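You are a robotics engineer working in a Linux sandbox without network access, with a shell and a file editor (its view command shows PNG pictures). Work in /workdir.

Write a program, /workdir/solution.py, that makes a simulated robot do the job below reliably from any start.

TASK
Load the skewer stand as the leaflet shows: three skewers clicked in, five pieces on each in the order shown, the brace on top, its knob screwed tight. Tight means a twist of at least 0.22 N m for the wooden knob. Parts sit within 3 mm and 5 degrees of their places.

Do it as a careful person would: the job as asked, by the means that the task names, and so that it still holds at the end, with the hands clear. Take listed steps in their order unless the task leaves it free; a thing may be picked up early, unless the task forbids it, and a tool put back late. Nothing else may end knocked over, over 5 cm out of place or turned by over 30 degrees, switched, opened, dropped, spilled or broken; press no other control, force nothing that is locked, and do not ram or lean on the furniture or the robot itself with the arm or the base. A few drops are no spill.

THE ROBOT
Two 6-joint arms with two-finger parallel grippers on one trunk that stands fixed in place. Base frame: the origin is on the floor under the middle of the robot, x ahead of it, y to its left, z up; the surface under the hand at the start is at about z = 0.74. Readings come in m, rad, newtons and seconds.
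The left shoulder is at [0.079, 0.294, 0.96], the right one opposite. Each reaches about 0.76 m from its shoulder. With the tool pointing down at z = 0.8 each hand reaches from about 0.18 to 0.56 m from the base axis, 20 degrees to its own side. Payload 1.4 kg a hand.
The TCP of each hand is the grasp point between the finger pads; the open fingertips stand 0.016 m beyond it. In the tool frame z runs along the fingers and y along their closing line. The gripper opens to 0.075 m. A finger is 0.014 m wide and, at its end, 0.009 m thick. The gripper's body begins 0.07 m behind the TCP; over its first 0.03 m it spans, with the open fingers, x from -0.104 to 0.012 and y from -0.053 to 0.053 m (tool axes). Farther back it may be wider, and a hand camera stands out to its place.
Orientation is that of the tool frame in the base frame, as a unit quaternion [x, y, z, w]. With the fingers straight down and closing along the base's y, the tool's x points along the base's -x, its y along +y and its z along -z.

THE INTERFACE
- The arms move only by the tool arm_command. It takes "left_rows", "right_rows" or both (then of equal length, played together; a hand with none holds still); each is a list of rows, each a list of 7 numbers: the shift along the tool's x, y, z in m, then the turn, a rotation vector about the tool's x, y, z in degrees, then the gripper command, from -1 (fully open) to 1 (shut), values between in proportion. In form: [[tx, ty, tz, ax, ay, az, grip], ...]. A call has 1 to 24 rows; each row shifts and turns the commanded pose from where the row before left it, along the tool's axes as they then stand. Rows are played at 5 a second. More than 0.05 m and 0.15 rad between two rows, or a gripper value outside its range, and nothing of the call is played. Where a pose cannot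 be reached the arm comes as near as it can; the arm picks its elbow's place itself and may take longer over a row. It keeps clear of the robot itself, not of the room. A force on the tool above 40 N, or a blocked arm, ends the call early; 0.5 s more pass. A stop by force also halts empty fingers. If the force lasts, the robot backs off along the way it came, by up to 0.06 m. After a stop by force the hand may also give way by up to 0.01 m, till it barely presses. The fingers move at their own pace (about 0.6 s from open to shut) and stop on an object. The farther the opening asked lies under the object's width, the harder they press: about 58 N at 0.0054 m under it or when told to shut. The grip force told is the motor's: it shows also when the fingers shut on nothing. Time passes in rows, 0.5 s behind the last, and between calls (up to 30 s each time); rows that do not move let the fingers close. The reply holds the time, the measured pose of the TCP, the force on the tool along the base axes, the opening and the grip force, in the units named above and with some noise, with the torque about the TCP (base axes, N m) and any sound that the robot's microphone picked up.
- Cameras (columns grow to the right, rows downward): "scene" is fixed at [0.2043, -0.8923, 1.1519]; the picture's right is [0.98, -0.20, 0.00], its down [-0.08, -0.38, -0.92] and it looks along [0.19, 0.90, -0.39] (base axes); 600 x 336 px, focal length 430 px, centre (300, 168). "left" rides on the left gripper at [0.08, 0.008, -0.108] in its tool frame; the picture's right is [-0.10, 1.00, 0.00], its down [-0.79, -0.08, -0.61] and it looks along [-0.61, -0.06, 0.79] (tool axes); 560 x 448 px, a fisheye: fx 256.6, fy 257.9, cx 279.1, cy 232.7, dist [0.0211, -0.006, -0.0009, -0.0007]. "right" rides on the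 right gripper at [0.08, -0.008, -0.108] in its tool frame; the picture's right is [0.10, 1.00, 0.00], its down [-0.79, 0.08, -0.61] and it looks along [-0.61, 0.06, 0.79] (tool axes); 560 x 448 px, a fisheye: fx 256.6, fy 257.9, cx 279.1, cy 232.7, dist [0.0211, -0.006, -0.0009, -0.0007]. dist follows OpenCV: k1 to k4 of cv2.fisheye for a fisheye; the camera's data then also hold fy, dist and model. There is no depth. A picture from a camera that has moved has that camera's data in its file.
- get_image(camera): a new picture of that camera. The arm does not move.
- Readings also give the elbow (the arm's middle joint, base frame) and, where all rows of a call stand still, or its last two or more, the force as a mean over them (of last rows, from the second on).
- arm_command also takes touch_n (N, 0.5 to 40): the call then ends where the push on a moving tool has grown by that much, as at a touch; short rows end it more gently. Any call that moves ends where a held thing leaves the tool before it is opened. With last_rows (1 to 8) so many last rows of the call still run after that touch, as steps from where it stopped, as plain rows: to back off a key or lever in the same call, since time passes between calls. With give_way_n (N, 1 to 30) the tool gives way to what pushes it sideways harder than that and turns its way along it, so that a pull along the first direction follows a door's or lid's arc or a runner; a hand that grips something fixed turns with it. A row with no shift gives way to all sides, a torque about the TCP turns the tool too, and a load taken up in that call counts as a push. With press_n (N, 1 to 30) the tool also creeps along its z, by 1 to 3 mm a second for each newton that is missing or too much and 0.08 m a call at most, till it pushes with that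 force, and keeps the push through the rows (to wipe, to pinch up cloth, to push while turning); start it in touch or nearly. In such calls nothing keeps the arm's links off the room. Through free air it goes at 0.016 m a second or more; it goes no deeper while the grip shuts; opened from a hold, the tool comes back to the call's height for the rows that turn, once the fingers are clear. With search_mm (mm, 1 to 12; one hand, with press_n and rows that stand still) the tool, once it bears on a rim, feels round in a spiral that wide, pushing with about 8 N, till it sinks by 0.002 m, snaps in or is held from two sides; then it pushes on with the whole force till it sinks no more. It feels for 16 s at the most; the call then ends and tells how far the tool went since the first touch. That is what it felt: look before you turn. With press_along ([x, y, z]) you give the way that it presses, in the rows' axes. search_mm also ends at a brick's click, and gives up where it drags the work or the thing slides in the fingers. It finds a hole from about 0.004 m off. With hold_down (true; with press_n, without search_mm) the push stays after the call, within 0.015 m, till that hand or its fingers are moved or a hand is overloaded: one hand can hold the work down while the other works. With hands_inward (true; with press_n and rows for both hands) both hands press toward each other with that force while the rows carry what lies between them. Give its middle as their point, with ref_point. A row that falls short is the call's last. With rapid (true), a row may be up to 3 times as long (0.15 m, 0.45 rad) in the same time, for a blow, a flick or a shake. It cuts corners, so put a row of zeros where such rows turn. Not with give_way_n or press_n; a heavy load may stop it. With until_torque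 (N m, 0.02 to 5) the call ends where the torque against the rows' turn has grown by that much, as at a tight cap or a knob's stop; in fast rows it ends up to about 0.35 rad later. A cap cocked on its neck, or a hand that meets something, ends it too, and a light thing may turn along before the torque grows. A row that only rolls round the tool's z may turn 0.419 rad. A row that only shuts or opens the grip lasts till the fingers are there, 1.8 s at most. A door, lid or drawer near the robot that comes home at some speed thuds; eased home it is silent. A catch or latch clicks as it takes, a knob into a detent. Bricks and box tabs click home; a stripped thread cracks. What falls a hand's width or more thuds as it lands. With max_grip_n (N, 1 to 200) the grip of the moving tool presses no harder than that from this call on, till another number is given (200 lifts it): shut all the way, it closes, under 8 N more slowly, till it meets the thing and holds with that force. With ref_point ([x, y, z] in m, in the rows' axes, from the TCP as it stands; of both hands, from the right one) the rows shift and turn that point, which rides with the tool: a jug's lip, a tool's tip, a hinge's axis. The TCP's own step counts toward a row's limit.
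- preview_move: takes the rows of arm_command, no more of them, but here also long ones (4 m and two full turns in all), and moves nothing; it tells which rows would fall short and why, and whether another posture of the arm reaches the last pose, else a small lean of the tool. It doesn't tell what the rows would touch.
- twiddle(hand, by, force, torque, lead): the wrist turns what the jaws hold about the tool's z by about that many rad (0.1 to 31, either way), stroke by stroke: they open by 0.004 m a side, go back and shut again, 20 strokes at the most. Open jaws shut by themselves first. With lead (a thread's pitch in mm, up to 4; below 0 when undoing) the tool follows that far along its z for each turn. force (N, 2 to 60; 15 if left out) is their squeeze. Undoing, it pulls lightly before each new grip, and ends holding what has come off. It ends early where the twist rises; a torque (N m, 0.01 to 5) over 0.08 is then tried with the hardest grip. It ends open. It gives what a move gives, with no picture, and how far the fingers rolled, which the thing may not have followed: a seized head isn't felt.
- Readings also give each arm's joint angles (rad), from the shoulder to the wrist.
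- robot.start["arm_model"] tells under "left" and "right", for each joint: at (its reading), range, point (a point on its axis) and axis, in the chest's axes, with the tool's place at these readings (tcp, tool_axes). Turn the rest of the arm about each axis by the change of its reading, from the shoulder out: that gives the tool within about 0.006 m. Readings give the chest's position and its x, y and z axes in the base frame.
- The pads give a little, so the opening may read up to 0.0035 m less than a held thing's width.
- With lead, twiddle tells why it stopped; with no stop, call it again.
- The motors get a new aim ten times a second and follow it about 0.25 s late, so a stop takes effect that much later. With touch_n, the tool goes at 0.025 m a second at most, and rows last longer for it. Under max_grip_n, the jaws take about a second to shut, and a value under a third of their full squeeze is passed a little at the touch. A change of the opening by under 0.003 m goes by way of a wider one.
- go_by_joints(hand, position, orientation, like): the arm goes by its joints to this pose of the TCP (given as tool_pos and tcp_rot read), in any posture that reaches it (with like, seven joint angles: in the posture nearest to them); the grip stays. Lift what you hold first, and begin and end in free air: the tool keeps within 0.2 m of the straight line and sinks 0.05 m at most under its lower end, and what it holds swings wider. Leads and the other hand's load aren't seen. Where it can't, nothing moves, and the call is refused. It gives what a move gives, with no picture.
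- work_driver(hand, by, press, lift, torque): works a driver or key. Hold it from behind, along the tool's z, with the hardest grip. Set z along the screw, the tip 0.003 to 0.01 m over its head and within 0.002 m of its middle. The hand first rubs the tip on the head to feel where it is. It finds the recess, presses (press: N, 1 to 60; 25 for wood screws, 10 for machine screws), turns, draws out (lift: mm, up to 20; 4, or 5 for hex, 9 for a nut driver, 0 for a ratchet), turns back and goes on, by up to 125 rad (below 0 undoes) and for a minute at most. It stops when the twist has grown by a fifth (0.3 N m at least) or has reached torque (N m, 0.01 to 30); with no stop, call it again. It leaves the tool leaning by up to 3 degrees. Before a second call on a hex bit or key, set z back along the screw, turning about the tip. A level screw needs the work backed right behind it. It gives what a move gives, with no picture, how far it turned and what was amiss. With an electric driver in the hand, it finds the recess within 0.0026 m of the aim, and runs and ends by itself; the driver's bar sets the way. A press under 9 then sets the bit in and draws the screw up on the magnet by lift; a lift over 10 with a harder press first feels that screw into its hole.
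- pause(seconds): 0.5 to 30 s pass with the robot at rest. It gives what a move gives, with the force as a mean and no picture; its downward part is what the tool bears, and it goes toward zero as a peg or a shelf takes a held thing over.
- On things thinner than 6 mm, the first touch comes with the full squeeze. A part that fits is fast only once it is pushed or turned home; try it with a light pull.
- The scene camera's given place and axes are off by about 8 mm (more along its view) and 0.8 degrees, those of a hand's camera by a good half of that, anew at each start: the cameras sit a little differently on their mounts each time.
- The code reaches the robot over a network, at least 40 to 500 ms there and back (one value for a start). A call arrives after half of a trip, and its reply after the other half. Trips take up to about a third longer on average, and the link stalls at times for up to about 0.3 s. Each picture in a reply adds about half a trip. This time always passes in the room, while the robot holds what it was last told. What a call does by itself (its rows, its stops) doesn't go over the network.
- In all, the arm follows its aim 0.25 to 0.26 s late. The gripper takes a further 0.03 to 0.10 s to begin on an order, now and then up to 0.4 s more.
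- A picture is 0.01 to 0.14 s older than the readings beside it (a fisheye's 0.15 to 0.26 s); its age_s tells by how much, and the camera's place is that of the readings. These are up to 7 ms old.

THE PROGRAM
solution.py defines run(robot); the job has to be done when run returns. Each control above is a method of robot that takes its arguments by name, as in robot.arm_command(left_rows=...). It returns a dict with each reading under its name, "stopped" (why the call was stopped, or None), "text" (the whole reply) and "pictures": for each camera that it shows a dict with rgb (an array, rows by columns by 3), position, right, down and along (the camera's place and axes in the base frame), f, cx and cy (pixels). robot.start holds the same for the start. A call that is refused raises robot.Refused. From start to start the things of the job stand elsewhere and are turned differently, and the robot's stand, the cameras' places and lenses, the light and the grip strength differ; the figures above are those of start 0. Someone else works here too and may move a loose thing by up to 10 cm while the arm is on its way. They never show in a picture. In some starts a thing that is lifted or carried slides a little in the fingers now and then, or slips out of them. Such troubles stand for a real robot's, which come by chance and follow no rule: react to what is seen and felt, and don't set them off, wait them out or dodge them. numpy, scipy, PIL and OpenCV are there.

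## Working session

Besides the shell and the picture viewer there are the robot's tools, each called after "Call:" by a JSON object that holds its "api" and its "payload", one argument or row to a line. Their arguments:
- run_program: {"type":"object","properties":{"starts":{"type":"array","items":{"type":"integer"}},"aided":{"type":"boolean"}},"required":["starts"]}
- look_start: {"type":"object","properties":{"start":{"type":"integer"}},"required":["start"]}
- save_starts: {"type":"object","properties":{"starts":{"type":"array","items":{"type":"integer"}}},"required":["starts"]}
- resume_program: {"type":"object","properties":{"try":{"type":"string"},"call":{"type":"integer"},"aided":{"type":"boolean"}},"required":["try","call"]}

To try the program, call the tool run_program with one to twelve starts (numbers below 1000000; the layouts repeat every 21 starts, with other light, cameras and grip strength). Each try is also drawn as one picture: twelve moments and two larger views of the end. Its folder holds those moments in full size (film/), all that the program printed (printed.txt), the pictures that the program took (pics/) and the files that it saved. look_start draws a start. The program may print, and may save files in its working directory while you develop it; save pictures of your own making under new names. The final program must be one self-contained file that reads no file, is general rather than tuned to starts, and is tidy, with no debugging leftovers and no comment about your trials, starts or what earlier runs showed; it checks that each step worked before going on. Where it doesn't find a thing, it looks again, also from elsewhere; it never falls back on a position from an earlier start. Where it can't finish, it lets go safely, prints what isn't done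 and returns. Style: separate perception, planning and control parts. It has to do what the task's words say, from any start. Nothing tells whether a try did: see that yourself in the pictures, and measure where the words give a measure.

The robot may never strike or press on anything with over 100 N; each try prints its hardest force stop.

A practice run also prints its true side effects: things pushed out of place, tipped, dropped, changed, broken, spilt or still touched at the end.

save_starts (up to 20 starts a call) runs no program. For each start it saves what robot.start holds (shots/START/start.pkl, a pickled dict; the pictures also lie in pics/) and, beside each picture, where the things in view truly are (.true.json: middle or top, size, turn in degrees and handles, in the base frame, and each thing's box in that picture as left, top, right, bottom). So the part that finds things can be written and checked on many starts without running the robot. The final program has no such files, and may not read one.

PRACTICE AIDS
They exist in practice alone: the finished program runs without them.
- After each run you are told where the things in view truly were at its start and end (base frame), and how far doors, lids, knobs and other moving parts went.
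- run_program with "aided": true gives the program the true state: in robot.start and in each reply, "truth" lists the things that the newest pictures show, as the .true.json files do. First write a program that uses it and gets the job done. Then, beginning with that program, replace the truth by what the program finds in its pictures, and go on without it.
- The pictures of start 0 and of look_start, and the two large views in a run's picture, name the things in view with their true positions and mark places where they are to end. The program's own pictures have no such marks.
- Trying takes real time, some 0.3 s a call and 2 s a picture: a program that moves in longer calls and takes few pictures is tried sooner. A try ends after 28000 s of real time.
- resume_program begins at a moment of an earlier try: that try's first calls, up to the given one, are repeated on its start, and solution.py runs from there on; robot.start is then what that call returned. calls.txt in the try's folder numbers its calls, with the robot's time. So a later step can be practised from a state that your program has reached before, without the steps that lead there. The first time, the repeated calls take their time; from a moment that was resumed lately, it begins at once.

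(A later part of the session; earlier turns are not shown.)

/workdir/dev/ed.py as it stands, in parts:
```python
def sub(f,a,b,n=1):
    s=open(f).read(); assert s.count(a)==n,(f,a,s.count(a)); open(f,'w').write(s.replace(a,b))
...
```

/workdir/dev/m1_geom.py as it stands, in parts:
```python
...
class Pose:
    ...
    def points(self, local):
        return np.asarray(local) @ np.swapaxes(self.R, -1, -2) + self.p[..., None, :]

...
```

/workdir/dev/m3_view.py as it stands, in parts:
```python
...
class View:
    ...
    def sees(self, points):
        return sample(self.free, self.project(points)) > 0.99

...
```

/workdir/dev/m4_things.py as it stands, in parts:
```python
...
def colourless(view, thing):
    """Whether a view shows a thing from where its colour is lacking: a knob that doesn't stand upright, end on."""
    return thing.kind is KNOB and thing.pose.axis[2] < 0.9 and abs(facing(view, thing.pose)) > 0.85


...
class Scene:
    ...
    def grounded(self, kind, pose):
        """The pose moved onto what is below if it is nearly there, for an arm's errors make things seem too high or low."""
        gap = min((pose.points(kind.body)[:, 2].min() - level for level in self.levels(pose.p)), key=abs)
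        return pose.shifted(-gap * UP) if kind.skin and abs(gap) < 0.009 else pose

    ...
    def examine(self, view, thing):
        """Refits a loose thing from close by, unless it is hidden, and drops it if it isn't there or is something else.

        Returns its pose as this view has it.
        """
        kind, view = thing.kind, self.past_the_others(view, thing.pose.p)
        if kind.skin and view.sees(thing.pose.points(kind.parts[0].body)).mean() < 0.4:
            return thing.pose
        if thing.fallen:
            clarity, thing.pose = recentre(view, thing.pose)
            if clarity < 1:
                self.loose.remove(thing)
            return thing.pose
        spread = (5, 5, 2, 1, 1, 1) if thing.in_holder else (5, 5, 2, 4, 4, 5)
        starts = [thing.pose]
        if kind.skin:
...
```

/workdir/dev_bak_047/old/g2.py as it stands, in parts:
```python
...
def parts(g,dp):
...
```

```bash
cd /workdir/dev; cat ed.py; cat m5_plan.py
```

```text
def sub(f,a,b,n=1):
    s=open(f).read(); assert s.count(a)==n,(f,a,s.count(a)); open(f,'w').write(s.replace(a,b))
def between(f,a,b,new):
    s=open(f).read(); assert s.count(a)==1,(f,a,s.count(a)); i=s.index(a); j=s.index(b,i+1); open(f,'w').write(s[:i]+new+s[j:])
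# ======================================================================================
# Planning
# ======================================================================================

HOVER = 50 * MM
LIFT = 30 * MM
OVERHEAD = 22 * MM
LEAD_IN = 5 * MM
LEAST = 1.5 * MM
CHANCE = np.random.default_rng(0)

# The angles (degrees) between the fingers and a thing's axis in the holds.
TILTS = (-40, -30, -20, -10, 0, 10, 18, 25, 32, 38, 44, 48, 52, 57, 64)
CROSSWISE = {**{kind: (-77, -64, -52, 77, 90) for kind in PIECES}, SKEWER: (-116, -103, -90, -77, 77, 90, 103, 116, 128)}
# At this angle the camera looks along the thing's axis, and the fingers hide its far end.
END_ON = -38 * DEG

# The tilts (degrees) at which things may be let go on the table so that they come to rest upright or lying, the best first.
UPRIGHT = {**{kind: (0, 12, 24) for kind in PIECES}, BRACE: (0,), KNOB: (0, 8, 15)}
LYING = {**{kind: (90,) for kind in PIECES}, KNOB: (70, 80, 100), SKEWER: (93, 86, 70, 45)}


def hand_spheres(gap):
    """Spheres (x, y, z, radius) in the tool frame that enclose the fingers, the gripper and its camera."""
    rows = [(11.5, 4.5, -2.5, 2.5, 2), (5, 4.5, -15, 2.5, 3), (-2, 5, -27, 2, 4), (-16, 7, -40, 0, 4),
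            (-31, 9, -58, -2, 5), (-47, 12, -72, -5, 5), (-60, 13, -88, -5, 5)]
    fingers = [(x, side * (gap / 2 / MM + r), z, r)
               for z, r, *span in rows for x in np.linspace(*span) for side in (-1, 1)]
    body = [(x, y, -82, 12) for x in np.linspace(-92, 0, 6) for y in np.linspace(-41, 41, 6)]
    back = [(x, y, -105, 20) for x in (-80, -44, -8) for y in (-30, 0, 30)] + [(-44, 0, -140, 40)]
    camera = [(87, 0, -117, 26), (55, 0, -118, 18), (25, 0, -115, 18)]
    return np.array(fingers + body + back + camera) * MM


def carried_spheres(kind, held):
    return np.c_[held.points(kind.pucks[:, :3]), np.hypot(*kind.pucks[:, 3:].T)]


def upright_pucks(kind, pose):
    """Upright cylinders (x, y, z, radius, half height) that enclose a thing at pose."""
    radius, half = kind.pucks[:, 3:].T
    rise, lean = abs(pose.axis[2]), norm(pose.axis[:2])
    return np.c_[pose.points(kind.pucks[:, :3]), np.hypot(radius, half * lean), half * rise + radius * lean]


class Obstacles:
    """What the arm has to keep clear of: the table and the boards, what stands on them, and the room beyond the table's ends."""

    def __init__(self, scene, without=()):
        stand = np.array([(0, 0, 91, 5, 91), (0, 0, 152, 10, 3)] + [(*at[:2] / MM, 13, 10.5, 13) for at in SOCKETS]) * MM
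        pucks = [np.c_[scene.stand.points(stand[:, :3]), stand[:, 3:]]]
        pucks += [upright_pucks(thing.kind, thing.pose) for thing in scene.loose if thing not in without]
        pucks += [upright_pucks(thing.kind, scene.stand @ thing.pose) for thing in scene.fitted]
        self.pucks, self.tray, self.tried = np.vstack(pucks), scene.stand.p, scene.tried
        self.boards = [(pose, np.r_[np.array(BOARD_SIZES[name]) * MM / 2 + 4 * MM, BOARD]) for name, pose in scene.boards.items()]
        slope = about(1, -55 * DEG)
        self.boxes = [(Pose([0, 0, 0.4]), (0.165, 0.42, 0.4)), (Pose([0, 0, 1.0]), (0.11, 0.2, 0.4)),
                      (scene.leaflet @ Pose(slope @ [0.15, 0, -0.05], slope), (0.15, 0.215, 0.05)),
                      (scene.boards["wood"] @ HOLDER, np.r_[HOLDER_SIZE, 22] * MM / 2)]
        self.boxes += [(scene.table @ Pose([0, end * (TABLE_SIZE[1] * MM / 2 + 0.33), 0]), (1, 0.3, 1)) for end in (-1, 1)]
        if not scene.brace_on_peg():
            self.boxes.append((scene.boards["wood"] @ PEG, (0.012, 0.012, 0.02)))

    @staticmethod
    def _from_boxes(boxes, points):
        outside = np.array([abs((points - pose.p) @ pose.R) - half for pose, half in boxes])
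        return (norm(np.maximum(outside, 0)) + np.minimum(outside.max(-1), 0)).min(0)

    def gaps(self, centres, radii):
        """For each set of spheres, its least distance from the floor and from everything else."""
        x, y, z = np.moveaxis(centres, -1, 0).astype(np.float32)
        radius, height = np.hypot(x - self.tray[0], y - self.tray[1]), z - TABLE
        floor = np.minimum(height - TRAY * (radius < 0.104), self._from_boxes(self.boards, centres))
        rim = np.hypot(radius - 0.104, np.maximum(height - 0.0145, 0)) - 0.004
        rest = np.minimum(rim, self._from_boxes(self.boxes, centres))
        low, high = centres.reshape(-1, 3).min(0) - 0.09, centres.reshape(-1, 3).max(0) + 0.09
        extent = self.pucks[:, [3, 3, 4]]
        near = np.all((self.pucks[:, :3] + extent > low) & (self.pucks[:, :3] - extent < high), 1)
        for px, py, pz, radius, half in self.pucks[near].astype(np.float32):
            out, over = np.sqrt((x - px) ** 2 + (y - py) ** 2) - radius, abs(z - pz) - half
            rest = np.minimum(rest, np.where((out > 0) & (over > 0), np.sqrt(out ** 2 + over ** 2), np.maximum(out, over)))
        return (floor - radii).min(-1), (rest - radii).min(-1)

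    def arm_gaps(self, kin, q, spheres):
        centres = np.concatenate([kin.true_pose(q).points(spheres[:, :3]), kin.forearm(q)], -2)
        return self.gaps(centres, np.r_[spheres[:, 3], [0.042] * 6])


def via_postures(kin, ends):
    """Postures that a route may pass through: the ends, lifted and drawn in, and a scatter between them."""
    tools = kin.true_pose(ends)
    inward = unit((kin.base - tools.p) * [1, 1, 0])
    shifts = np.array([rise * UP + back * inward for rise in (0.02, 0.05, 0.1, 0.16, 0.23) for back in (0, 0.05, 0.12)])
    lifted, room = kin.readings_for(tools[None].shifted(shifts))
    blend = np.clip(CHANCE.uniform(-0.3, 1.3, (250, 1)), 0, 1)
    scatter = CHANCE.normal([0, -0.2, -0.1, 0, 0, 0], [0.2, 0.25, 0.3, 0.3, 0.1, 0.1], (250, 6))
    scatter += ends[0] + blend * (ends[1] - ends[0])
    usable = (kin.inverse(kin.forward(scatter))[1] > 0.1) & (kin.forward(scatter).axis[:, 2] < -0.2)
    return np.vstack([ends, lifted[room > 0.05], scatter[usable]])


def route(kin, start, goal, obstacles, spheres, margin):
    """Postures by which the arm gets from start to goal, or None.

    Away from the ends it keeps the margin, and twice that over the floor, where something unseen may lie.
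    """
    ends = np.array([start, goal])
    tight, places = np.array(obstacles.arm_gaps(kin, ends, spheres)) - 2 * MM, kin.true_pose(ends).p
    margins, from_body = np.array([[2 * margin], [margin]]), min(*kin.body_gap(ends), 8 * MM) - 2 * MM

    def free(q):
        away = norm(kin.true_pose(q).p[:, None] - places)
        least = np.minimum((tight[:, None] + 9 * margin * away).min(-1), margins)
        return np.all(obstacles.arm_gaps(kin, q, spheres) > least, 0) & (kin.body_gap(q) > from_body)

    nodes = via_postures(kin, ends)
    nodes = nodes[free(nodes) | (np.arange(len(nodes)) < 2)]
    points = kin.true_pose(nodes).p
    lengths = 0.05 + norm(points[:, None] - points) + 0.1 * abs(nodes[:, None] - nodes).max(-1)
    checked = set()
    for _ in range(700):
        before = dijkstra(lengths, indices=1, return_predecessors=True)[1]
        way = [0]
        while way[-1] > 1 or len(way) == 1:
            way.append(before[way[-1]])
        if way[-1] < 0:
            break
        for a, b in zip(way, way[1:]):
            if (a, b) not in checked and not free(np.linspace(nodes[a], nodes[b], int(lengths[a, b] / 0.015))).all():
                lengths[a, b] = lengths[b, a] = np.inf
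                break
            checked.add((a, b))
        else:
            return nodes[way[1:]]
    return None


def strain(kin, obstacles, stops, spheres, least=LEAST):
    """What it costs to pass through tool poses (the last array dimension); infinite where it can't be done."""
    q, room = kin.readings_for(stops)
    room = room.min(-1)
    cost = np.full(room.shape, np.inf)
    within = (room > 0.04 + 10 * least) & (stops.axis[..., 0, 2] < -0.2)
    if within.any():
        batches = np.array_split(q[within], 1 + q[within].size // 2400)
        floor, rest = np.hstack([np.min(obstacles.arm_gaps(kin, batch, spheres), -1) for batch in batches])
        cost[within] = np.where(np.minimum(floor, rest) > least, 0, np.inf) + (
            ramp(room[within], 0.4, 0.05) ** 2 + ramp(room[within], 0.12, 0.06) + 1.5 * kin.stretch(q[within]).max(-1) ** 2
            + 0.3 * ramp(floor, 0.008, 0) + 3 * ramp(rest, 0.012, 0) ** 2
            + 0.05 * np.sum((q[within][:, 0, 4:] - Kinematics.SQUARE[4:]) ** 2, -1))
    return cost


def holds(kind, makeshift=False):
    """Tool poses in a thing's own frame that grip it, and a cost for each.

    Makeshift holds, crosswise or with the very fingertips, only serve to move a thing to a better place on the table.
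    A skewer that is held from the side pivots easily, so it is best held near its collar.
    """
    sectors = np.arange(0, 120, 15) * DEG if kind is BRACE else [0.0]
    tilts = np.r_[TILTS, CROSSWISE.get(kind, ()) if makeshift else ()] * DEG
    shorts = [0, 7 * MM] if makeshift and kind in PIECES else [0.0]
    tilt, tip, azimuth, short = (a.ravel() for a in np.meshgrid(tilts, kind.tips, sectors, shorts))
    R = leaning(azimuth, tilt)
    height = tip + 6 * MM * np.cos(tilt) + 7 * MM * abs(np.sin(tilt))
    hold = backed_off(Pose(height[:, None] * UP - R @ ANCHOR, R), short[:, None])
    cost = (tilt / (50 * DEG)) ** 2 + 2 * ramp(abs(tilt), 50 * DEG, 64 * DEG)
    cost = np.where(np.isin(tilt, np.array(TILTS) * DEG), cost, 0.5 + abs(np.cos(tilt)))
    low = (abs(tilt) > 50 * DEG) & (kind is SKEWER)
    cost += 20 * abs(tip - np.where(low, 40 * MM, kind.tips[0])) + 2 * (short > 0)
    if kind is SKEWER:
        tip_clear = hold.inverse().point(SKEWER_LENGTH * UP)[:, 2] > -64 * MM
        usable = tip_clear & (abs(tilt - END_ON) > 30 * DEG)
        return backed_off(hold, -3 * MM * (abs(tilt) > 45 * DEG)[:, None])[usable], cost[usable]
    if kind is KNOB:
        from_below = Pose(-3 * MM * UP, about(0, np.pi)) @ hold
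        return Pose(np.vstack([hold.p, from_below.p]), np.vstack([hold.R, from_below.R])), np.tile(cost, 2)
    if kind in PIECES:
        covered = kind.height / 2 - tip - short * np.cos(tilt)
        return hold[covered > 5 * MM], (cost + 2 * ramp(covered, 11.5 * MM, 6.5 * MM))[covered > 5 * MM]
    return hold, cost


def squared(kind, held, gap):
    """A thing's pose in the tool frame once the jaws have centred it and, as far as their gap tells, laid it square."""
    gripped = held.inverse().point(ANCHOR) * UP
    R = turn_onto(held.axis, held.axis * [1, 0, 1]) @ held.R
    if kind in PIECES and kind.symmetry:
        turns = np.arange(-45, 46, 3) * DEG
        spans = np.ptp((R @ about(2, turns))[:, 1] @ kind.body.T, axis=1)
        R = R @ about(2, turns[(abs(spans - MM - gap) + 0.003 * abs(turns)).argmin()])
    return Pose(held.point(gripped) * [1, 0, 1] - R @ gripped, R)


def backed_off(tool, distance):
    return tool.shifted(-distance * tool.axis)


def grasping(kin, obstacles, kind, grasps, least=LEAST):
    """What it costs to come in along the fingers, to grip and to lift; more for a grasp that has failed again and again.

    A lying skewer is so thin that both fingertips have to go right down to what it lies on, before the gripper's body does.
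    """
    rises = np.outer([6 * MM * (kind is SKEWER), 0, 0, LIFT], UP)
    shallow = (grasps.p[..., 2] < TABLE + 0.035) & (angle_between(grasps.axis, -UP) > 32 * DEG)
    uneven = (8 * abs(grasps.R[..., 2, 1]) + 6 * shallow) * (kind is SKEWER)
    stops = backed_off(grasps[..., None], np.array([0, 0.4, 1, 0])[:, None] * HOVER)
    tries = sum((norm(grasps.p - tried.p) < 0.02) & (np.sum(grasps.R * tried.R, (-1, -2)) > 2.85) for tried in obstacles.tried)
    return 1.5 * np.maximum(tries - 1, 0) + uneven + strain(kin, obstacles, stops.shifted(rises), hand_spheres(kind.opening), least)


def picking(kin, obstacles, thing, hold):
    """For each hold, the best tool pose that takes the thing so, and its cost."""
    grasps = (thing.pose @ thing.kind.sides)[None] @ hold[:, None]
    costs = grasping(kin, obstacles, thing.kind, grasps) + thing.kind.skews
    return grasps[np.arange(len(costs)), costs.argmin(1)], costs.min(1)


# Where a thing is to go. ways holds its poses, by alternative and by stop on the way down, and costs what
# it costs to let go there. On the stand, seat is its last pose in the stand's frame and mouth the height
# at which its foot meets its mate; on the table both are None.
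Goal = collections.namedtuple("Goal", "ways costs seat mouth")


def placing(kin, obstacles, kind, hold, goal, least=LEAST):
    """For each hold, the thing's first and last pose on its best way to the goal, and the cost."""
    stops = goal.ways[None] @ hold[:, None, None]
    costs = strain(kin, obstacles, stops[..., None], hand_spheres(kind.opening), least)
    costs = np.maximum.accumulate(costs, -1) + goal.costs
    way, stop = np.unravel_index(costs.reshape(len(costs), -1).argmin(1), costs.shape[1:])
    return goal.ways[way, 0], goal.ways[way, stop], costs.min((1, 2))


def stand_goal(scene, kind, at, mouth, rises, turns=0.0):
    """The goal with its seat at a point of the stand; the thing may be let go at the given rises above it."""
    entry = mouth - at[2] - kind.foot[2]
    stops = Pose(np.outer([entry + OVERHEAD * (2 if kind is SKEWER else 1), entry - LEAD_IN, *rises], UP), about(2, np.asarray(turns)))
    ways = (scene.stand @ Pose(at) @ spins(kind.symmetry * (kind is BRACE)))[:, None] @ stops[None]
    return Goal(ways, np.r_[np.inf, np.inf, 15 * np.array(rises)], Pose(at), mouth)


def open_goals(scene, kind):
    """The places on the stand at which a thing of the kind is still wanted."""
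    goals, tip = [], COLLAR_TOP + SKEWER_LENGTH
    for at in scene.seats(kind):
        if kind in PIECES:
            threaded = tip - at[2] - kind.height / 2 - 8 * MM
            goals.append(stand_goal(scene, kind, at, tip, np.linspace(threaded, max(threaded - 0.06, 4 * MM), 5)))
        elif kind is KNOB:
            goal = stand_goal(scene, kind, at, STUD_TOP, [7.5 * MM] * 3, np.array([0, 0, -30, -60, -90]) * DEG)
            goals.append(goal._replace(costs=np.r_[[np.inf] * 4, 0]))
        else:
            goals.append(stand_goal(scene, kind, at, STUD_TOP if kind is BRACE else SOCKET_TOP, [0]))
    return goals


def lowest(kind, R):
    """The height of a thing's lowest point over its origin, in the attitudes R."""
    return (R[..., 2, :] @ np.vstack([kind.body, kind.foot]).T).min(-1)


def free_places(scene, obstacles, reach):
    """Places on the table or on a board with level room for reach all round, the roomiest first."""
    spots, places = [], []
    for x, y in itertools.product(np.arange(0.22 + reach, 0.58, 0.035), np.arange(-0.53 + reach, 0.4, 0.035)):
        at = np.array([x, y, TABLE])
        at[2], distance = scene.levels(at)[-1], norm((at - scene.stand.p)[:2])
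        room = obstacles.gaps(np.array([[at + 0.015 * UP]]), reach)[1][0]
        level = abs(scene.over_edge(at)) > min(reach, 0.03) + 0.005 and scene.off_table(at) < -reach - 0.045
        if level and room > 0.012 and distance > 0.11:
            spots.append((min(room, 0.06) - 0.2 * distance, at))
    for _, at in sorted(spots, key=lambda spot: -spot[0]):
        places += [at] * all(norm(at - other) > 0.06 for other in places)
    return places[:20]


def table_goals(scene, kind, without=(), lying=False):
    """The ways to set a thing down at each free place.

    A skewer needs room only along the line on which it will lie, best on the table: a board may shift as it is taken again.
    """
    tilts = np.array((LYING if lying or kind is SKEWER else UPRIGHT)[kind]) * DEG
    attitudes = (spins(0).R[:, None] @ about(1, np.union1d(tilts, -tilts))).reshape(-1, 3, 3)
    costs = 3 * abs(angle_between(attitudes[..., 2], UP) - tilts[0])[:, None] + [np.inf, 0]
    middle = (kind.body[:, 2].max() + kind.body[:, 2].min()) / 2 * UP
    origins = -(attitudes @ middle) * [1, 1, 0] - np.outer(lowest(kind, attitudes), UP)
    obstacles, goals = Obstacles(scene, without), []
    for at in free_places(scene, obstacles, 0.025 if kind is SKEWER else norm(kind.body - middle).max()):
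        clear, unsure = np.ones(len(attitudes), bool), np.zeros((len(attitudes), 1))
        if kind is SKEWER:
            lines = at + 0.012 * UP + unit(attitudes[:, None, :, 2] * [1, 1, 0]) * np.linspace(-0.09, 0.09, 13)[:, None]
            floor, rest = obstacles.gaps(lines, 0.009)
            clear = (floor > 0) & (rest > 0.008) & (scene.off_table(lines).max(-1) < -0.04)
            unsure += (at[2] > TABLE) + np.ptp(np.sign(scene.over_edge(lines)), axis=-1, keepdims=True) / 2
        if clear.any():
            ways = Pose(at + origins, attitudes)[clear][:, None].shifted(np.outer([LIFT, 0], UP))
            goals.append(Goal(ways, (costs + unsure)[clear], None, None))
    return goals


def rested(kind, pose):
    """How a thing comes to rest that is let go on the table at pose."""
    rests = np.r_[[0] * (kind in UPRIGHT), SIDE_RESTS.get(kind, ())] * DEG
    tilt = rests[abs(rests - angle_between(pose.axis, UP)).argmin()]
    R = turn_onto(pose.axis, np.cos(tilt) * UP + np.sin(tilt) * unit(pose.axis * [1, 1, 0])) @ pose.R
    return Pose(pose.p + (lowest(kind, pose.R) - lowest(kind, R)) * UP, R)


# One hand takes thing with the tool at grasp, that is by hold, and lets go of it at the pose end of goal.
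Transfer = collections.namedtuple("Transfer", "cost side thing grasp hold goal end")


def transfers(kins, scene, things, goals, without=()):
    """For each pair of a thing and the index of a goal, the cheapest transfer, where there is any."""
    kind, found = things[0].kind, {}
    hold, awkward = holds(kind, makeshift=goals[0].seat is None)
    for side, kin in kins.items():
        picks = [picking(kin, Obstacles(scene, [thing, *without]), thing, hold) for thing in things]
        usable = np.flatnonzero(np.any([np.isfinite(cost) for _, cost in picks], 0))
        for index, goal in enumerate(goals if len(usable) else ()):
            gone = things if len(things) == 1 else []
            _, ends, place = placing(kin, Obstacles(scene, [*gone, *without]), kind, hold[usable], goal)
            for thing, (grasps, pick) in zip(things, picks):
                total = (awkward + pick)[usable] + place
                best = total.argmin()
                if total[best] < found.get((thing, index), [np.inf])[0]:
                    found[thing, index] = Transfer(total[best], side, thing, grasps[usable[best]], hold[usable[best]],
                                                   goal, ends[best])
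    return found


def cheapest(options):
    return min(filter(None, options), key=lambda option: option.cost, default=None)


def direct_transfer(kins, scene, things, goals):
    """The first step of the cheapest way to bring things to goals, each with one hand and one grip, or None."""
    found = transfers(kins, scene, things, goals)
    slots = [*range(len(goals)), *[None] * (len(things) - len(goals))]
    plans = [[found[pair] for pair in zip(things, order) if pair in found] for order in set(itertools.permutations(slots))]
    return cheapest(min(plans, key=lambda plan: sum(step.cost - 20 for step in plan)))


def detour(kins, scene, thing, goals):
    """The cheapest transfer to a place on the table from which the thing can go on to one of the goals, or None.

    A knob has to stand upright before it goes on. One on its head is turned over in two goes, by way of its side.
    """
    kind, best = thing.kind, None
    upturned, lying = kind is KNOB and thing.pose.axis[2] < -0.5, kind in LYING and abs(thing.pose.axis[2]) < 0.5
    upright = [] if kind is SKEWER else table_goals(scene, kind, [thing])
    places = upright * (not upturned) + (table_goals(scene, kind, [thing], lying=True) if upturned or lying else [])
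    firsts = transfers(kins, scene, [thing], places).values() if places else []
    for first in sorted(firsts, key=lambda first: first.cost):
        if best and best.cost < first.cost + 1:
            break
        put = Thing(kind, rested(kind, first.end))
        unready = kind is KNOB and put.pose.axis[2] < 0.9
        onward = cheapest(transfers(kins, scene, [put], upright[:5] if unready else goals, [thing]).values())
        if onward:
            best = cheapest([best, first._replace(cost=first.cost + onward.cost + 2 * (unready and not upturned))])
    return best


def clearing(kins, scene, thing):
    """A transfer that takes away the nearest piece or the knob that hinders the taking of a thing, or None."""
    near = sorted((other for other in scene.loose if other is not thing and other.kind.skin),
                  key=lambda other: norm(other.pose.p - thing.pose.p))[:4]

    def ways(gone):
        return sum(np.isfinite(picking(kin, Obstacles(scene, [thing, *gone]), thing, holds(thing.kind)[0])[1]).sum()
                   for kin in kins.values())

    for other in sorted(near, key=lambda other: -ways([other])):
        if ways(near) > ways([]):
            away = cheapest(transfers(kins, scene, [other], table_goals(scene, other.kind)[:8]).values())
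            if away:
                return away
    return None


def next_transfer(kins, scene, kind):
    """What to move next so that a thing of the kind gets to the stand, or None."""
    things, goals = scene.of_kind(kind), open_goals(scene, kind)
    best = direct_transfer(kins, scene, things, goals) if things else None
    if best:
        failures = sum(norm(tried.p - best.grasp.p) < 0.025 for tried in scene.tried)
        best = best._replace(cost=best.cost + max(failures - 1, 0) + 10 * (kind is KNOB and best.thing.pose.axis[2] < 0.9))
    if best is None or best.cost > 4.5:
        detours = [detour(kins, scene, thing, goals) for thing in ([best.thing] if best else things)]
        best = cheapest([best and best._replace(cost=best.cost - 1), *detours])
    return best or cheapest(clearing(kins, scene, thing) for thing in things)


def straying(kins, at):
    """How far a place for the stand lies outside the zone in which both hands work well on it."""
    return max(0.275 - at[0], at[0] - 0.5, *(norm((at - kin.base)[:2]) - 0.585 for kin in kins.values()))


def tray_passes(scene, end):
    """Whether the stand's tray has a free way to the pose end, and bare table there."""
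    rim = scene.stand.toward(end, np.linspace(0, 1, 9)).points(0.1 * heading(np.arange(48) * np.pi / 24) + 0.012 * UP)
    floor, rest = Obstacles(scene.with_stand_at(end.shifted([-9, 0, 0]))).gaps(rim, 0.008)
    return scene.off_table(end.p) < -0.12 and floor[-1] > 3 * MM and rest.min() > min(rest[0] - MM, 6 * MM)


def stand_transfer(kins, scene, end):
    """The cheapest transfer that carries the stand by its stud to the pose end, or None."""
    hold, awkward = holds(STUD)
    usable = np.split(np.arange(len(awkward)), 2)[not scene.lacking(BRACE)]
    hold, options = STUD.twins[None] @ hold[usable][:, None], []
    stops = scene.stand.toward(end, [0, 0.5, 1])
    for side, kin in kins.items():
        cost = awkward[usable, None] + sum(grasping(kin, Obstacles(scene.with_stand_at(stops[i])), STUD, stops[i] @ hold)
                                           for i in range(3))
        best = np.unravel_index(cost.argmin(), cost.shape)
        if np.isfinite(cost[best]):
            options.append(Transfer(cost[best], side, Thing(STUD, scene.stand), scene.stand @ hold[best], hold[best], None, end))
    return cheapest(options)


def homing(kins, free, scene):
    """A transfer by one of the free arms that brings the stand back within good reach, if it has been moved from there."""
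    def cost(shift):
        return 4 * max(straying(kins, scene.stand.p + shift) + 0.03, 0) + norm(shift)

    if straying(kins, scene.stand.p) < 0 or not scene.lacking(KNOB):
        return None
    shifts = sorted(np.mgrid[-8:9, -8:9, 0:1].reshape(3, -1).T * 0.015, key=cost)
    ends = (scene.stand.shifted(shift) for shift in shifts if cost(shift) < cost(np.zeros(3)) - 0.05)
    ends = itertools.islice((end for end in ends if tray_passes(scene, end)), 8)
    return next(filter(None, (stand_transfer(free, scene, end) for end in ends)), None)


def best_stroke(kins, scene, knob):
    """The hand, its first pose and the angle of the longest clockwise stroke round the knob, or None."""
    azimuths, best = np.arange(270, -271, -10) * DEG, (0.0, None)
    obstacles, spheres = Obstacles(scene), hand_spheres(KNOB.opening)
    for (side, kin), tilt in itertools.product(kins.items(), np.arange(0, 31, 5) * DEG):
        R = leaning(azimuths, tilt)
        tools = Pose(knob - 7 * MM * UP - R @ ANCHOR, R)
        usable = np.isfinite(strain(kin, obstacles, tools[:, None].shifted(np.outer([0, -0.008, 0.02], UP)), spheres))
        edges = np.flatnonzero(np.diff(np.r_[0, usable, 0])).reshape(-1, 2)
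        for first, after in edges:
            spare = max(0, after - first - 20) // 2
            angle = azimuths[first + spare] - azimuths[after - 1 - spare]
            if angle - 2 * tilt > best[0]:
                best = (angle - 2 * tilt, (side, tools[first + spare], angle))
    return best[1]
```

```bash
cd /workdir/dev; cat m6_arm.py; cat rec.py; cat res.sh x_res.py build.sh ov.sh
```

```text
# ======================================================================================
# Control
# ======================================================================================

LEANT = "leant on something"


class Arm:
    """Drives one arm along joint paths, making up for the friction in its joints.

    The joints' commanded angles can't be read: aim is an estimate of them, and doubt its variance.
    """

    DEAD_BAND = np.array([5, 11, 11, 7, 7, 6]) * 1e-3
    WIDEST = 0.075

    def __init__(self, robot, side, readings):
        self.robot, self.side, self.readings = robot, side, readings
        self.kin = Kinematics(readings["arm_model"][side], np.array(readings["chest position"], float))
        self.aim, self.doubt = self.q, np.full(6, 0.005 ** 2)
        self.opening = self.WIDEST
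        self.heard = ""

    def read(self, name):
        return np.array(self.readings[f"{self.side}_{name}"], float)

    @property
    def q(self):
        return self.read("joint angles")[self.kin.joints]

    @property
    def gap(self):
        return float(self.read("finger_gap"))

    def send(self, steps, **options):
        """Plays steps (shift and turn in the tool's axes) with the present opening; returns why it was stopped, or None."""
        grip, rows = float(np.clip(1 - 2 * self.opening / self.WIDEST, -1, 1)), []
        for shift, spin in np.reshape(steps, (-1, 2, 3)):
            count = 1 + int(max(norm(shift) / 0.049, norm(spin) / 0.148))
            rows += [[*map(float, np.r_[turn(-spin * i / count) @ shift, spin / DEG] / count), grip] for i in range(count)]
        for first in range(0, len(rows), 24):
            reply = self.robot.arm_command(**{self.side + "_rows": rows[first:first + 24]}, **options)
            self.readings.update(reply)
            self.heard += " ".join(line for line in reply["text"].splitlines() if line.startswith("heard"))
            for line in reply["text"].splitlines():  #DEV
                if not line.startswith(('left_', 'right_', 'chest', 'left j', 'right j', 'clock', 'stops so far', 'taken')): print('    >', self.robot.n, line[:110])  #DEV
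            stopped = reply["stopped"] or next((words for words in (LEANT, "out of reach") if words in reply["text"]), None)
            if stopped:
                return stopped
        return None

    def jaws(self, opening, **options):
        self.opening = opening
        self.send(np.zeros(6), **options)

    def relax(self):
        """Stops pushing."""
        self.follow(self.q[None], touching=True)

    def paced(self, path, stride):
        """The path cut into rows of at most stride, with a gentle start and end."""
        dense = np.vstack([np.linspace(a, b, 20, endpoint=False) for a, b in zip(path, path[1:])] + [path[-1]])
        tool = self.kin.forward(dense)
        swing = norm(turn_vector(np.swapaxes(tool.R[:-1], 1, 2) @ tool.R[1:]))
        bend = abs(np.diff(dense[:, 2])) / np.interp(self.kin.stretch(dense[1:]), [0, 0.25, 1], [0.16, 0.07, 0.025])
        cost = np.r_[0, np.cumsum(np.max([norm(np.diff(tool.p, axis=0)) / stride, swing / 0.12, bend], 0) + 1e-9)]
        count = int(np.ceil(cost[-1] + 1.2)) if cost[-1] > 0.3 else 1
        pace = np.ones(count)
        pace[0], pace[-1] = 0.5, 0.3
        at = np.cumsum(pace) / pace.sum() * cost[-1]
        return np.stack([np.interp(at, cost, joint) for joint in dense.T], 1)

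    def follow(self, goals, touching=False, **options):
        """Takes the joint readings through goals, one a row; returns why it was stopped, or None.

        A joint moves only once its aim leads it by the dead band, so the aims run ahead of the goals.
        A stretched arm strays, so it is checked after fewer rows. A stop leaves the aim at the tool.
        """
        rows = 6 if self.kin.stretch(goals).max() > 0.25 else 22
        for part in np.array_split(goals, -(-len(goals) // rows)):
            at, aims, run = self.q, [self.aim], np.zeros(6)
            lead, short = self.aim - at, abs(part[-1] - at) < 0.02
            for goal in part:
                step = (goal - at) * (abs(goal - at) > 1e-3)
                at, run = at + step, step + run * (np.sign(step) * run >= 0)
                lead = np.sign(run) * np.maximum(0.9 * self.DEAD_BAND, np.sign(run) * lead * short)
                aims.append(at + lead)
            aimed = self.kin.forward(np.array(aims + aims[-1:]))
            steps = aimed[:-1].inverse() @ aimed[1:]
            stopped = self.send(np.hstack([steps.p, turn_vector(steps.R)]), **options)
            if stopped:
                self.aim, self.doubt = self.q, np.full(6, 0.01 ** 2)
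                return stopped
            self.aim = aims[-1]
            if not touching:
                self.correct_aim(lead, abs(run) > 0.03)
        return None

    def correct_aim(self, lead, moved):
        """In free air, a joint that has moved trails its aim by the dead band, and none by much more."""
        surprise = (self.q + lead - self.aim) * moved
        self.doubt = np.maximum(self.doubt + 0.001 ** 2, surprise ** 2 - 0.007 ** 2)
        gain = self.doubt / (self.doubt + 0.004 ** 2) * moved
        limit = 1.3 * self.DEAD_BAND + 0.006
        self.aim, self.doubt = np.clip(self.aim + gain * surprise, self.q - limit, self.q + limit), self.doubt * (1 - gain)


class Hand(Arm):
    """An arm with its camera and its load (a thing with its pose in the tool frame), moved in terms of true poses."""

    def __init__(self, robot, side, readings):
        super().__init__(robot, side, readings)
        tool = Pose(self.read("tool_pos"), Rotation.from_quat(self.read("tcp_rot")).as_matrix())
        self.mount = tool.inverse() @ camera_pose(readings["pictures"][side])
        self.load, self.retries = None, 0

    @property
    def tool(self):
        return self.kin.true_pose(self.q)

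    @property
    def foot(self):
        """Where the lowest point on the load's axis is."""
        return self.foot_at(self.q)

    def foot_at(self, q):
        return (self.kin.true_pose(q) @ self.load.pose).point(self.load.kind.foot)

    def grips(self, kind):
        return max(kind.width - 5 * MM, 0.4 * kind.width) < self.gap < kind.opening - 8 * MM

    def look(self):
        picture = self.robot.get_image(camera=self.side)["pictures"][self.side]
        return View(picture, self.kin, self.q, self.mount, self.gap)

    def past_the_load(self, view):
        """The view without what the jaws hold."""
        parts = self.load.kind.parts if self.load else []
        return view.without([(view.tool @ self.load.pose).points(1.05 * part.body) for part in parts])

    def spheres(self):
        if self.load is None:
            return hand_spheres(max(self.gap, self.opening))
        return np.vstack([hand_spheres(self.gap), carried_spheres(self.load.kind, self.load.pose)])

    def through(self, postures, stride=0.04):
        legs = zip([self.q, *postures], postures)
        return self.follow(np.vstack([self.paced(np.array(leg), stride) for leg in legs]))

    def line(self, goal, stride=0.015, **options):
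        """Moves the tool straight toward goal, as far as it reaches; returns why it was stopped, or None."""
        fractions = np.linspace(0, 1, 2 + int(norm(goal.p - self.tool.p) / 0.01))[1:]
        path, room = self.kin.readings_for(self.tool.toward(goal, fractions))
        path = path[np.minimum.accumulate(room) > 0.01]
        return self.follow(self.paced(np.vstack([self.q, path]), stride), **options) if len(path) else "out of reach"

    def spin(self, tool, centre, angle, sink=0.0, stride=0.02, **options):
        """Takes the tool from the pose tool round the vertical through centre, sinking by sink on the way."""
        share = np.linspace(0, 1, 3 + int(abs(angle) / 0.15))
        poses = Pose(centre - np.outer(share * sink, UP), about(2, share * angle)) @ tool.shifted(-centre)
        path, room = self.kin.readings_for(poses)
        path = path[np.minimum.accumulate(room) > 0.01]
        return self.follow(self.paced(path, stride), **options) if len(path) > 1 else "out of reach"

    def nudge(self, point, axes, shift, twist=0.0):
        """Shifts a point of the tool by a little along two axes and twists it, with the wrist alone, which is the most exact."""
        probes = self.kin.true_pose(self.q + np.vstack([np.zeros(6), np.eye(6)[3:] * 1e-4]))
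        moved = np.c_[probes.point(point) @ axes[:, :2], turn_vector(probes.R @ probes.R[0].T) @ axes[:, 2]]
        weights = np.array([1, 1, 0.064 if twist else 0.002])
        step = np.linalg.lstsq((moved[1:] - moved[0]).T * 1e4 * weights[:, None], np.r_[shift, twist] * weights, rcond=None)[0]
        self.follow(np.array([self.q + np.r_[0, 0, 0, step / max(1, abs(step).max() / 0.1)]]))

    def short_of(self, grasp):
        """How far the jaws have yet to go to grasp, in its axes."""
        return (grasp.point(ANCHOR) - self.tool.point(ANCHOR)) @ grasp.R

    def centre(self, grasp):
        """Sets the jaws on the line along which they come in to grasp."""
        for tolerance in (1.5 * MM, 2 * MM, 2.5 * MM):
            if norm(self.short_of(grasp)[:2]) > tolerance:
                self.nudge(ANCHOR, grasp.R, self.short_of(grasp)[:2])

    def close_in(self, grasp):
        """Takes the jaws to grasp, without turning them, or till they touch something."""
        self.line(self.tool.shifted(grasp.R @ self.short_of(grasp)), touch_n=12)

    def dipped(self, height):
        """The posture with the load's foot at height. Where the shoulder alone takes it nearly straight there,
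        the other joints are left as they are, since every joint that moves adds to the error."""
        drop, way = self.foot[2] - height, self.foot_at(self.q + np.eye(6)[1] * 0.02) - self.foot
        if norm(way[:2]) < 0.35 * abs(way[2]):
            return self.q - np.eye(6)[1] * 0.02 * drop / way[2]
        return self.kin.readings_for(self.tool.shifted(-drop * UP))[0]

    def dip(self, height, **options):
        return self.follow(np.linspace(self.q, self.dipped(height), 4)[1:], **options)

    def aim_at(self, mouth, tolerance, yaw=None):
        """Sets the load, a little above mouth, so that a dip takes its foot there, turned to yaw if that matters."""
        for _ in range(6):
            if not 2.5 * MM < self.foot[2] - mouth[2] < 16 * MM:
                self.dip(mouth[2] + 7 * MM)
            miss = (mouth - self.foot_at(self.dipped(mouth[2])))[:2]
            twist = 0.0 if yaw is None else wrap(yaw - bearing((self.tool @ self.load.pose).R[:, 0]), self.load.kind.symmetry)
            print('      aim', miss / MM, 'twist %.1f height %.1f' % (twist / DEG, (self.foot[2] - mouth[2]) / MM))  #DEV
            if norm(miss) < tolerance and abs(twist) < 0.7 * DEG:
                break
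            self.nudge(self.load.pose.point(self.load.kind.foot), np.eye(3), miss, twist)

    def lower(self, mouth, depth, force):
        """Lowers the load's foot to depth below mouth, or till it meets the force; returns how deep it got."""
        self.line(self.tool.shifted(mouth - depth * UP - self.foot), touching=True, touch_n=force)
        print('    lowered %.1f of %.1f' % ((mouth[2] - self.foot[2]) / MM, depth / MM), 'off', (self.foot - mouth)[:2] / MM, 'F', self.read('contact_force'), 'gap %.1f' % (self.gap / MM))  #DEV
        return mouth[2] - self.foot[2]

    def wind_up(self, centre, torque):
        """Twists what the jaws hold clockwise by small steps; returns the torque that it bears, up to about torque."""
        resting = self.read("moment")[2]
        for _ in range(12):
            self.spin(self.tool, centre, -0.017, touching=True)
            print('      twist %.2f' % (self.read("moment")[2] - resting), self.read("moment"), 'az %.1f' % (bearing(self.tool.R[:, 1]) / DEG))  #DEV
            if min(self.read("moment")[2], self.read("moment")[2] - resting) > torque:
                break
        return min(self.read("moment")[2], self.read("moment")[2] - resting)

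# ---- development only ----
import pickle, time, glob as _glob, os as _os
KINDS_ = {k.name: k for k in PIECES + [SKEWER, BRACE, KNOB, STUD]}
def _enc(o):
    if isinstance(o, Pose): return ('@pose', o.p.copy(), o.R.copy())
    if isinstance(o, Kind): return ('@kind', o.name)
    if isinstance(o, Thing): return ('@thing', {k: _enc(v) for k, v in o.__dict__.items()})
    if isinstance(o, list): return [_enc(v) for v in o]
    if isinstance(o, dict): return {k: _enc(v) for k, v in o.items()}
    if isinstance(o, np.ndarray): return o.copy()
    return o
def _dec(o):
    if isinstance(o, tuple) and o and isinstance(o[0], str):
        if o[0] == '@pose': return Pose(o[1], o[2])
        if o[0] == '@kind': return KINDS_[o[1]]
        if o[0] == '@thing':
            t = Thing.__new__(Load if 'taken' in o[1] else Thing); t.__dict__ = _dec(o[1]); return t
    if isinstance(o, list): return [_dec(v) for v in o]
    if isinstance(o, dict): return {k: _dec(v) for k, v in o.items()}
    return o
def snapshot(job):
    return dict(scene=job.scene and _enc(job.scene.__dict__),
                hands={s: _enc({**{k: v for k, v in h.__dict__.items() if k not in ('robot', 'readings', 'kin')}, 'error': h.kin.error, 'q': h.q, 'gap': h.gap}) for s, h in job.hands.items()})
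def restore(job, snap):
    job.scene = Scene.__new__(Scene); job.scene.__dict__ = {'tried': [], **_dec(snap['scene'])}; job.scene.__dict__.setdefault('table', on_table([job.scene.boards['wood'].p[0] + 0.125, -0.035]))
    for s, h in job.hands.items():
        d = _dec(snap['hands'][s]); h.kin.error = d.pop('error'); d.pop('q'); d.pop('gap'); h.__dict__.update(d)
class Rec:
    def __init__(s, robot):
        s._r=robot; s.start=robot.start; s.Refused=robot.Refused; s.log=[('start',{},robot.start)]; s.tag=''; s.saved=0; s.n=0; s.job=None
    def __getattr__(s,n):
        f=getattr(s._r,n)
        def g(**k):
            s.n+=1
            snap=s.job and snapshot(s.job)
            r=f(**k); s.flush(len(s.log)//70); s.log.append((n,dict(k,tag=s.tag,snap=snap),r)); return r
        return g
    def flush(s,upto):
        for j in range(s.saved,upto):
            pickle.dump(s.log[70*j:70*j+70],open('log_%02d.pkl'%j,'wb')); s.log[70*j:70*j+70]=[None]*len(s.log[70*j:70*j+70]); s.saved=j+1
    def save(s):
        s.log.append(('end',dict(snap=s.job and snapshot(s.job)),{}))
        s.flush((len(s.log)+69)//70)
        import resource; print('peak MB',resource.getrusage(0).ru_maxrss//1000)
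def resumed(robot, folder, call):
    """A job in the state it had after the given call of an earlier try."""
    log=[e for f in sorted(_glob.glob('/workdir/runs/%s/log*.pkl'%folder)) for e in pickle.load(open(f,'rb'))]
    now=robot.start; robot.start=log[0][2]; job=Job(robot); readings=job.hands['left'].readings
    for n,k,r in log[1:call+1]:
        if 'clock' in r: readings.update(r)
    restore(job,log[call+1][1]['snap']); robot.log=log[:call+1]; robot.n=call; robot.job=job
    return job
_follow=Arm.follow
def _logged(self,goals,*p,**o):
    a=(self.q,self.aim-self.q,self.doubt.copy());r=_follow(self,goals,*p,**o)
    self.robot.log[-1][1]['follow']=(self.side,*a,goals,self.q,self.aim-self.q);return r
Arm.follow=_logged
np.set_printoptions(suppress=True,precision=2,linewidth=200)
_run=run
_init=Job.__init__
def _job_init(self,robot):
    _init(self,robot); robot.job=self
Job.__init__=_job_init
def main(robot): _run(robot)
def run(robot):
    robot=Rec(robot)
    try: main(robot)
    finally: robot.save()
#!/bin/bash
# res.sh folder call kind
cd /workdir/dev; echo "RES_=('$1',$2,'$3')" > _res.py; ./build.sh dev _res.py x_res.py
def main(robot):
    folder,call,upto=RES_
    job=resumed(robot,folder,call)
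    for h in job.hands.values(): h.__dict__.setdefault('retries',0)
    class Done(Exception): pass
    adv=job.advance
    def advance():
        if upto and not job.scene.lacking(KINDS_[upto]): raise Done()
        adv()
    job.advance=advance
    try:
        job.recover(True);job.load_stand()
    except Done: print('DONE with',upto)
    except Setback as s: print('Giving up',s)
    job.finish()
#!/bin/bash
# build.sh dev [extra dev files...]: modules + recorder + extras -> solution.py;  build.sh: the final program
cd /workdir/dev
if [ $# -gt 0 ]; then shift; cat m[0-9]*.py rec.py "$@" > ../solution.py; else cat m[0-9]*.py | grep -v '#DEV$' > ../solution.py; fi
python -m py_compile ../solution.py && wc -l ../solution.py
#!/bin/bash
# incidents of a run: ov.sh 034_start219
for d in "$@"; do echo "== $d"; grep -nE -B1 "^Setback|^Lost|heard: [^s]" /workdir/runs/$d/printed.txt | grep -E "Setback|Lost|heard" | cut -c1-110 | head -${N:-14}; done
```

```bash
cd /workdir/dev; cat > _e.py <<'E'
from ed import *
sub('m4_things.py','''        if kind.skin and view.sees(thing.pose.points(kind.parts[0].body)).mean() < 0.4:
            return thing.pose''','''        if colourless(view, thing) or kind.skin and view.sees(thing.pose.points(kind.parts[0].body)).mean() < 0.4:
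            return thing.pose''')
sub('m4_things.py','kind.skin and abs(gap) < 0.009 else','kind.skin and abs(gap) < 0.011 else')
E
python _e.py; cat m3_view.py | sed -n 150,332p
```

```text
    "pineapple": lambda v: v.tinted((60, 68, 84, 90), (0.3, 0.55)),
    "brass": lambda v: v.tinted((50, 62, 86, 95), (0.3, 0.7)),
    "dark": lambda v: ramp(v.chroma, 0.24, 0.12) * ramp(v.light, 0.55, 0.3),
    "grey": lambda v: ramp(v.chroma, 0.3, 0.16),
    "steel": lambda v: ramp(v.chroma, 0.25, 0.13) * ramp(v.light, -0.1, 0.2),
    "white": lambda v: ramp(v.chroma, 0.24, 0.16) * ramp(v.light, 0.6, 0.9),
    "wood": light_wood,
    "table": lambda v: v.tinted((32, 40, 62, 70), (0.14, 0.23)),
    "knob": lambda v: v.tinted((22, 28, 42, 47), (0.3, 0.4)),
    "shade": lambda v: -v.light,
}


def lathe(*profile, corners=36):
    """Points on a body of revolution given as (radius, height) pairs in mm."""
    circle = heading(np.arange(corners) * 2 * np.pi / corners)
    return np.vstack([radius * circle + height * UP for radius, height in profile]) * MM


def slab(length, width, corner, *profile):
    """Points on a box with rounded corners; profile gives (inset, height) pairs, all in mm."""
    angles = (np.arange(4)[:, None] + np.linspace(0, 1, 7)).ravel() * np.pi / 2
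    centres = np.repeat([[1, 1, 0], [-1, 1, 0], [-1, -1, 0], [1, -1, 0]], 7, 0) * [length / 2 - corner,
                                                                                width / 2 - corner, 0]
    return np.vstack([centres + (corner - inset) * heading(angles) + height * UP for inset, height in profile]) * MM


# A convex part of a thing. Only its outline above floor counts; with no material, any edge will do.
Part = collections.namedtuple("Part", "material body floor", defaults=[-1.0])


def silhouette(view, pose, body, spacing=3.0):
    """Evenly spaced points of a convex body on its outline, their pixels and outward normals."""
    eye = pose.inverse() @ view.pose
    sight = body - eye.p
    along = unit(sight.mean(0))
    across = unit(np.cross(along, eye.R[:, 1]))
    flat = sight @ np.stack([across, np.cross(along, across)], 1) / np.maximum(sight @ along, 1e-3)[:, None]
    first = body[cv2.convexHull((flat * 1000).astype(np.float32), returnPoints=False)[:, 0]]
    loop = np.vstack([first, first[:1]])
    into_camera = eye.inverse()
    run = np.r_[0, np.cumsum(norm(np.diff(view.pixels(into_camera.points(loop)), axis=0)) + 1e-9)]
    at = np.linspace(0, run[-1], int(np.clip(run[-1] / spacing, 16, 140)), endpoint=False) + 1e-3
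    points, ahead = (np.stack([np.interp(s, run, c) for c in loop.T], 1) for s in (at, at + 0.01))
    uv = view.pixels(into_camera.points(points))
    normal = unit((view.pixels(into_camera.points(ahead)) - uv)[:, ::-1] * [1, -1])
    return points, uv, normal * np.sign(np.sum(normal * (uv - uv.mean(0))))


def find_edges(view, material, uv, normal, reach):
    """Where the material ends along each normal, to a fraction of a pixel, and whether it does."""
    steps = np.arange(-reach - 3, reach + 3.01, 0.5)
    line = uv[:, None] + normal[:, None] * steps[:, None]
    k = np.arange(6, len(steps) - 6)
    if material:
        total = np.cumsum(np.pad(sample(view.colour(material), line), ((0, 0), (1, 0))), 1)
        drop = (total[:, k] - total[:, k - 6] - total[:, k + 7] + total[:, k + 1]) / 6
    else:
        level = np.log(sample(view.image, line) + 20)
        drop = np.tanh(2.5 * norm(level[:, k - 2] - level[:, k + 2]))
    best = np.argmax(drop - 0.25 * (steps[k] / reach) ** 2, 1)
    found, offset = drop[np.arange(len(uv)), best] > 0.3, steps[k][best]
    for _ in range(2):
        across = offset[:, None] + np.arange(-3, 3.01, 0.5)
        rgb = sample(view.image, uv[:, None] + normal[:, None] * across[..., None])
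        inner, outer = rgb[:, :3].mean(1), rgb[:, -3:].mean(1)
        contrast = np.sum((inner - outer) ** 2, 1) + 1e-6
        share = np.einsum("nsc,nc->ns", rgb[:, 2:-2] - outer[:, None], inner - outer) / contrast[:, None]
        offset = offset + np.clip(np.clip(share, 0, 1).sum(1) * 0.5 - 2.25, -1, 1) * (contrast > 100)
    return uv + normal * offset[:, None], found


def trace(view, pose, parts, reach):
    """Matches a thing's outline to the picture: its points, their edges, normals and which were found."""
    outlines = [silhouette(view, pose, part.body) for part in parts]
    heights = [part.body.mean(0) @ pose.R[2] for part in parts]
    matches = []
    for part, height, (points, uv, normal) in zip(parts, heights, outlines):
        shown = (sample(view.free, uv + 1.5 * normal) > 0.99) & (points[:, 2] > part.floor)
        for other, above, (_, rim, _) in zip(parts, heights, outlines):
            if other is not part and (above > height or other.material and other.material == part.material):
                rim = rim.astype(np.float32)
                shown &= [cv2.pointPolygonTest(rim, tuple(map(float, p)), False) < 0 for p in uv + 2 * normal]
        edge, found = find_edges(view, part.material, uv, normal, reach)
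        matches.append((points[shown], edge[shown], normal[shown], found[shown]))
    return [np.concatenate(column) for column in zip(*matches)]


def agreement(view, pose, part):
    """The share of a part's outline that lies on edges."""
    points, edge, normal, found = trace(view, pose, [part], 2)
    misses = np.sum((view.project(pose.points(points)) - edge) * normal, 1)[found]
    return np.sum(np.exp(-(misses / 1.2) ** 2)) / max(len(found), 12)


def descend(misses, x, reach, edges):
    """Robust Gauss-Newton steps on x, whose prior is the unit normal; the first misses are in pixels."""
    for softness in (reach, reach / 2, reach / 4):
        miss = misses(x)
        slope = np.stack([misses(x + step) - miss for step in np.eye(len(x)) * 1e-4], 1) * 1e4
        weight = np.ones(len(miss))
        weight[:edges] = 1 / (1 + (miss[:edges] / softness) ** 2) / max(0.6, reach / 3) ** 2
        information = slope.T @ (slope * weight[:, None]) + np.eye(len(x))
        x = x - np.linalg.solve(information, slope.T @ (weight * miss) + x)
    return x, information


class Fit:
    """The parameters x of place(x) that lay a thing's outline on its edges in the views.

    spread is how far x is expected to lie from zero. support counts the outline points that lie on
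    edges, agreement is their share of those in sight, and doubt the standard deviation of x.
    """

    def __init__(self, views, parts, place, spread, reaches=(5, 3, 2), start=0.0):
        spread = np.asarray(spread, float)
        scaled = start / spread
        for reach in reaches:
            matches = [trace(view, place(scaled * spread), parts, reach) for view in views]
            found = np.concatenate([match[3] for match in matches])

            def misses(y):
                pose = place(y * spread)
                return np.concatenate([np.sum((view.project(pose.points(points)) - edge) * normal, 1)
                                       for view, (points, edge, normal, _) in zip(views, matches)])[found]

            scaled, information = descend(misses, scaled, reach, found.sum())
        self.x, self.pose = scaled * spread, place(scaled * spread)
        self.support = float(np.sum(np.exp(-(misses(scaled) / 1.2) ** 2)))
        self.agreement = self.support / max(len(found), 12)
        self.doubt = np.sqrt(np.diag(np.linalg.inv(information))) * spread


def fit_pose(views, parts, pose, spread, reaches=(5, 3, 2)):
    """Fits a thing near pose; spread is (level shift, height, tilt, turn about the vertical)."""
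    return Fit(views, parts, pose.nudged, np.array(spread)[[0, 0, 1, 2, 2, 3]], reaches)


def track(view, parts, pose, frame, spread, glossy, roughly):
    """Refits a thing close to the camera; spread is how far it may have shifted and turned in frame.

    Its colour tells roughly where it is across the line of sight. Gloss breaks up colours, so its size, which
    tells the distance, is taken from plain edges, and so is the tilt of a glossy thing. The fit's merit
    also counts how much of the outline lies where the colour ends.
    """
    def place(x):
        return frame @ Pose(x[:3], turn(x[3:])) @ frame.inverse() @ pose

    coloured, start = parts[:1] + [part for part in parts[1:] if part.material], 0.0
    if roughly:
        sight = np.r_[unit(pose.p - view.pose.p) @ frame.R, 0, 0, 0]
        across = np.eye(6) - np.outer(sight, sight)
        start = across @ Fit([view], coloured, lambda x: place(across @ x),
                             np.r_[[5 * MM] * 3, [0.1 * DEG] * 2 if glossy else spread[3:5], spread[5]], (10, 4)).x
    fit = Fit([view], [part._replace(material=None) for part in parts], place, spread, (4, 3, 2, 2)[roughly:], start)
    found = trace(view, fit.pose, coloured, 2)[3]
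    bordered = found.sum() / max(len(found), 12)
    fit.agreement, fit.merit = min(fit.agreement, 2 * bordered), fit.agreement + 0.3 * bordered
    return fit


def fit_mount(views):
    """Where the camera truly sits on the hand, from the outline of the open fingers."""
    counts = [5, 6, 4, 1, 1, 5, 4, 7]
    rim = np.array([(a + (b - a) * (i + 0.5) / n, b - a)
                    for a, b, n in zip(FINGER_OUTLINE, FINGER_OUTLINE[1:], counts) for i in range(n)])
    view, mirror = views[0], np.array([1, -1, 1])
    points = rim[:, 0] + [0, view.gap / 2, 0]
    points = view.mount.inverse().points(np.vstack([points, points * mirror]))
    ahead = points + 0.01 * np.vstack([rim[:, 1], -rim[:, 1] * mirror]) @ view.mount.R
    normal = unit((view.pixels(ahead) - view.pixels(points))[:, ::-1] * [1, -1])
    shifts = np.mgrid[-12:13, -12:13, -21:22:3].reshape(3, -1).T * MM
    uv = view.pixels(points - shifts[:, None])
    score = sum(np.clip(sample(v.light, uv + 1.5 * normal) - sample(v.light, uv - 1.5 * normal), -0.1, 0.3).mean(1)
                for v in views)
    shift = shifts[score.argmax()]
    for reach in (3, 2):
        edges = [find_edges(v, "shade", view.pixels(points - shift), normal, reach) for v in views]
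        shift = least_squares(lambda s: np.concatenate([np.sum((view.pixels(points - s) - edge) * normal, 1)[found]
                                                        for edge, found in edges]),
                              shift, loss="cauchy", f_scale=0.5, x_scale=MM).x
    return Pose(view.mount.point(shift), view.mount.R)
```

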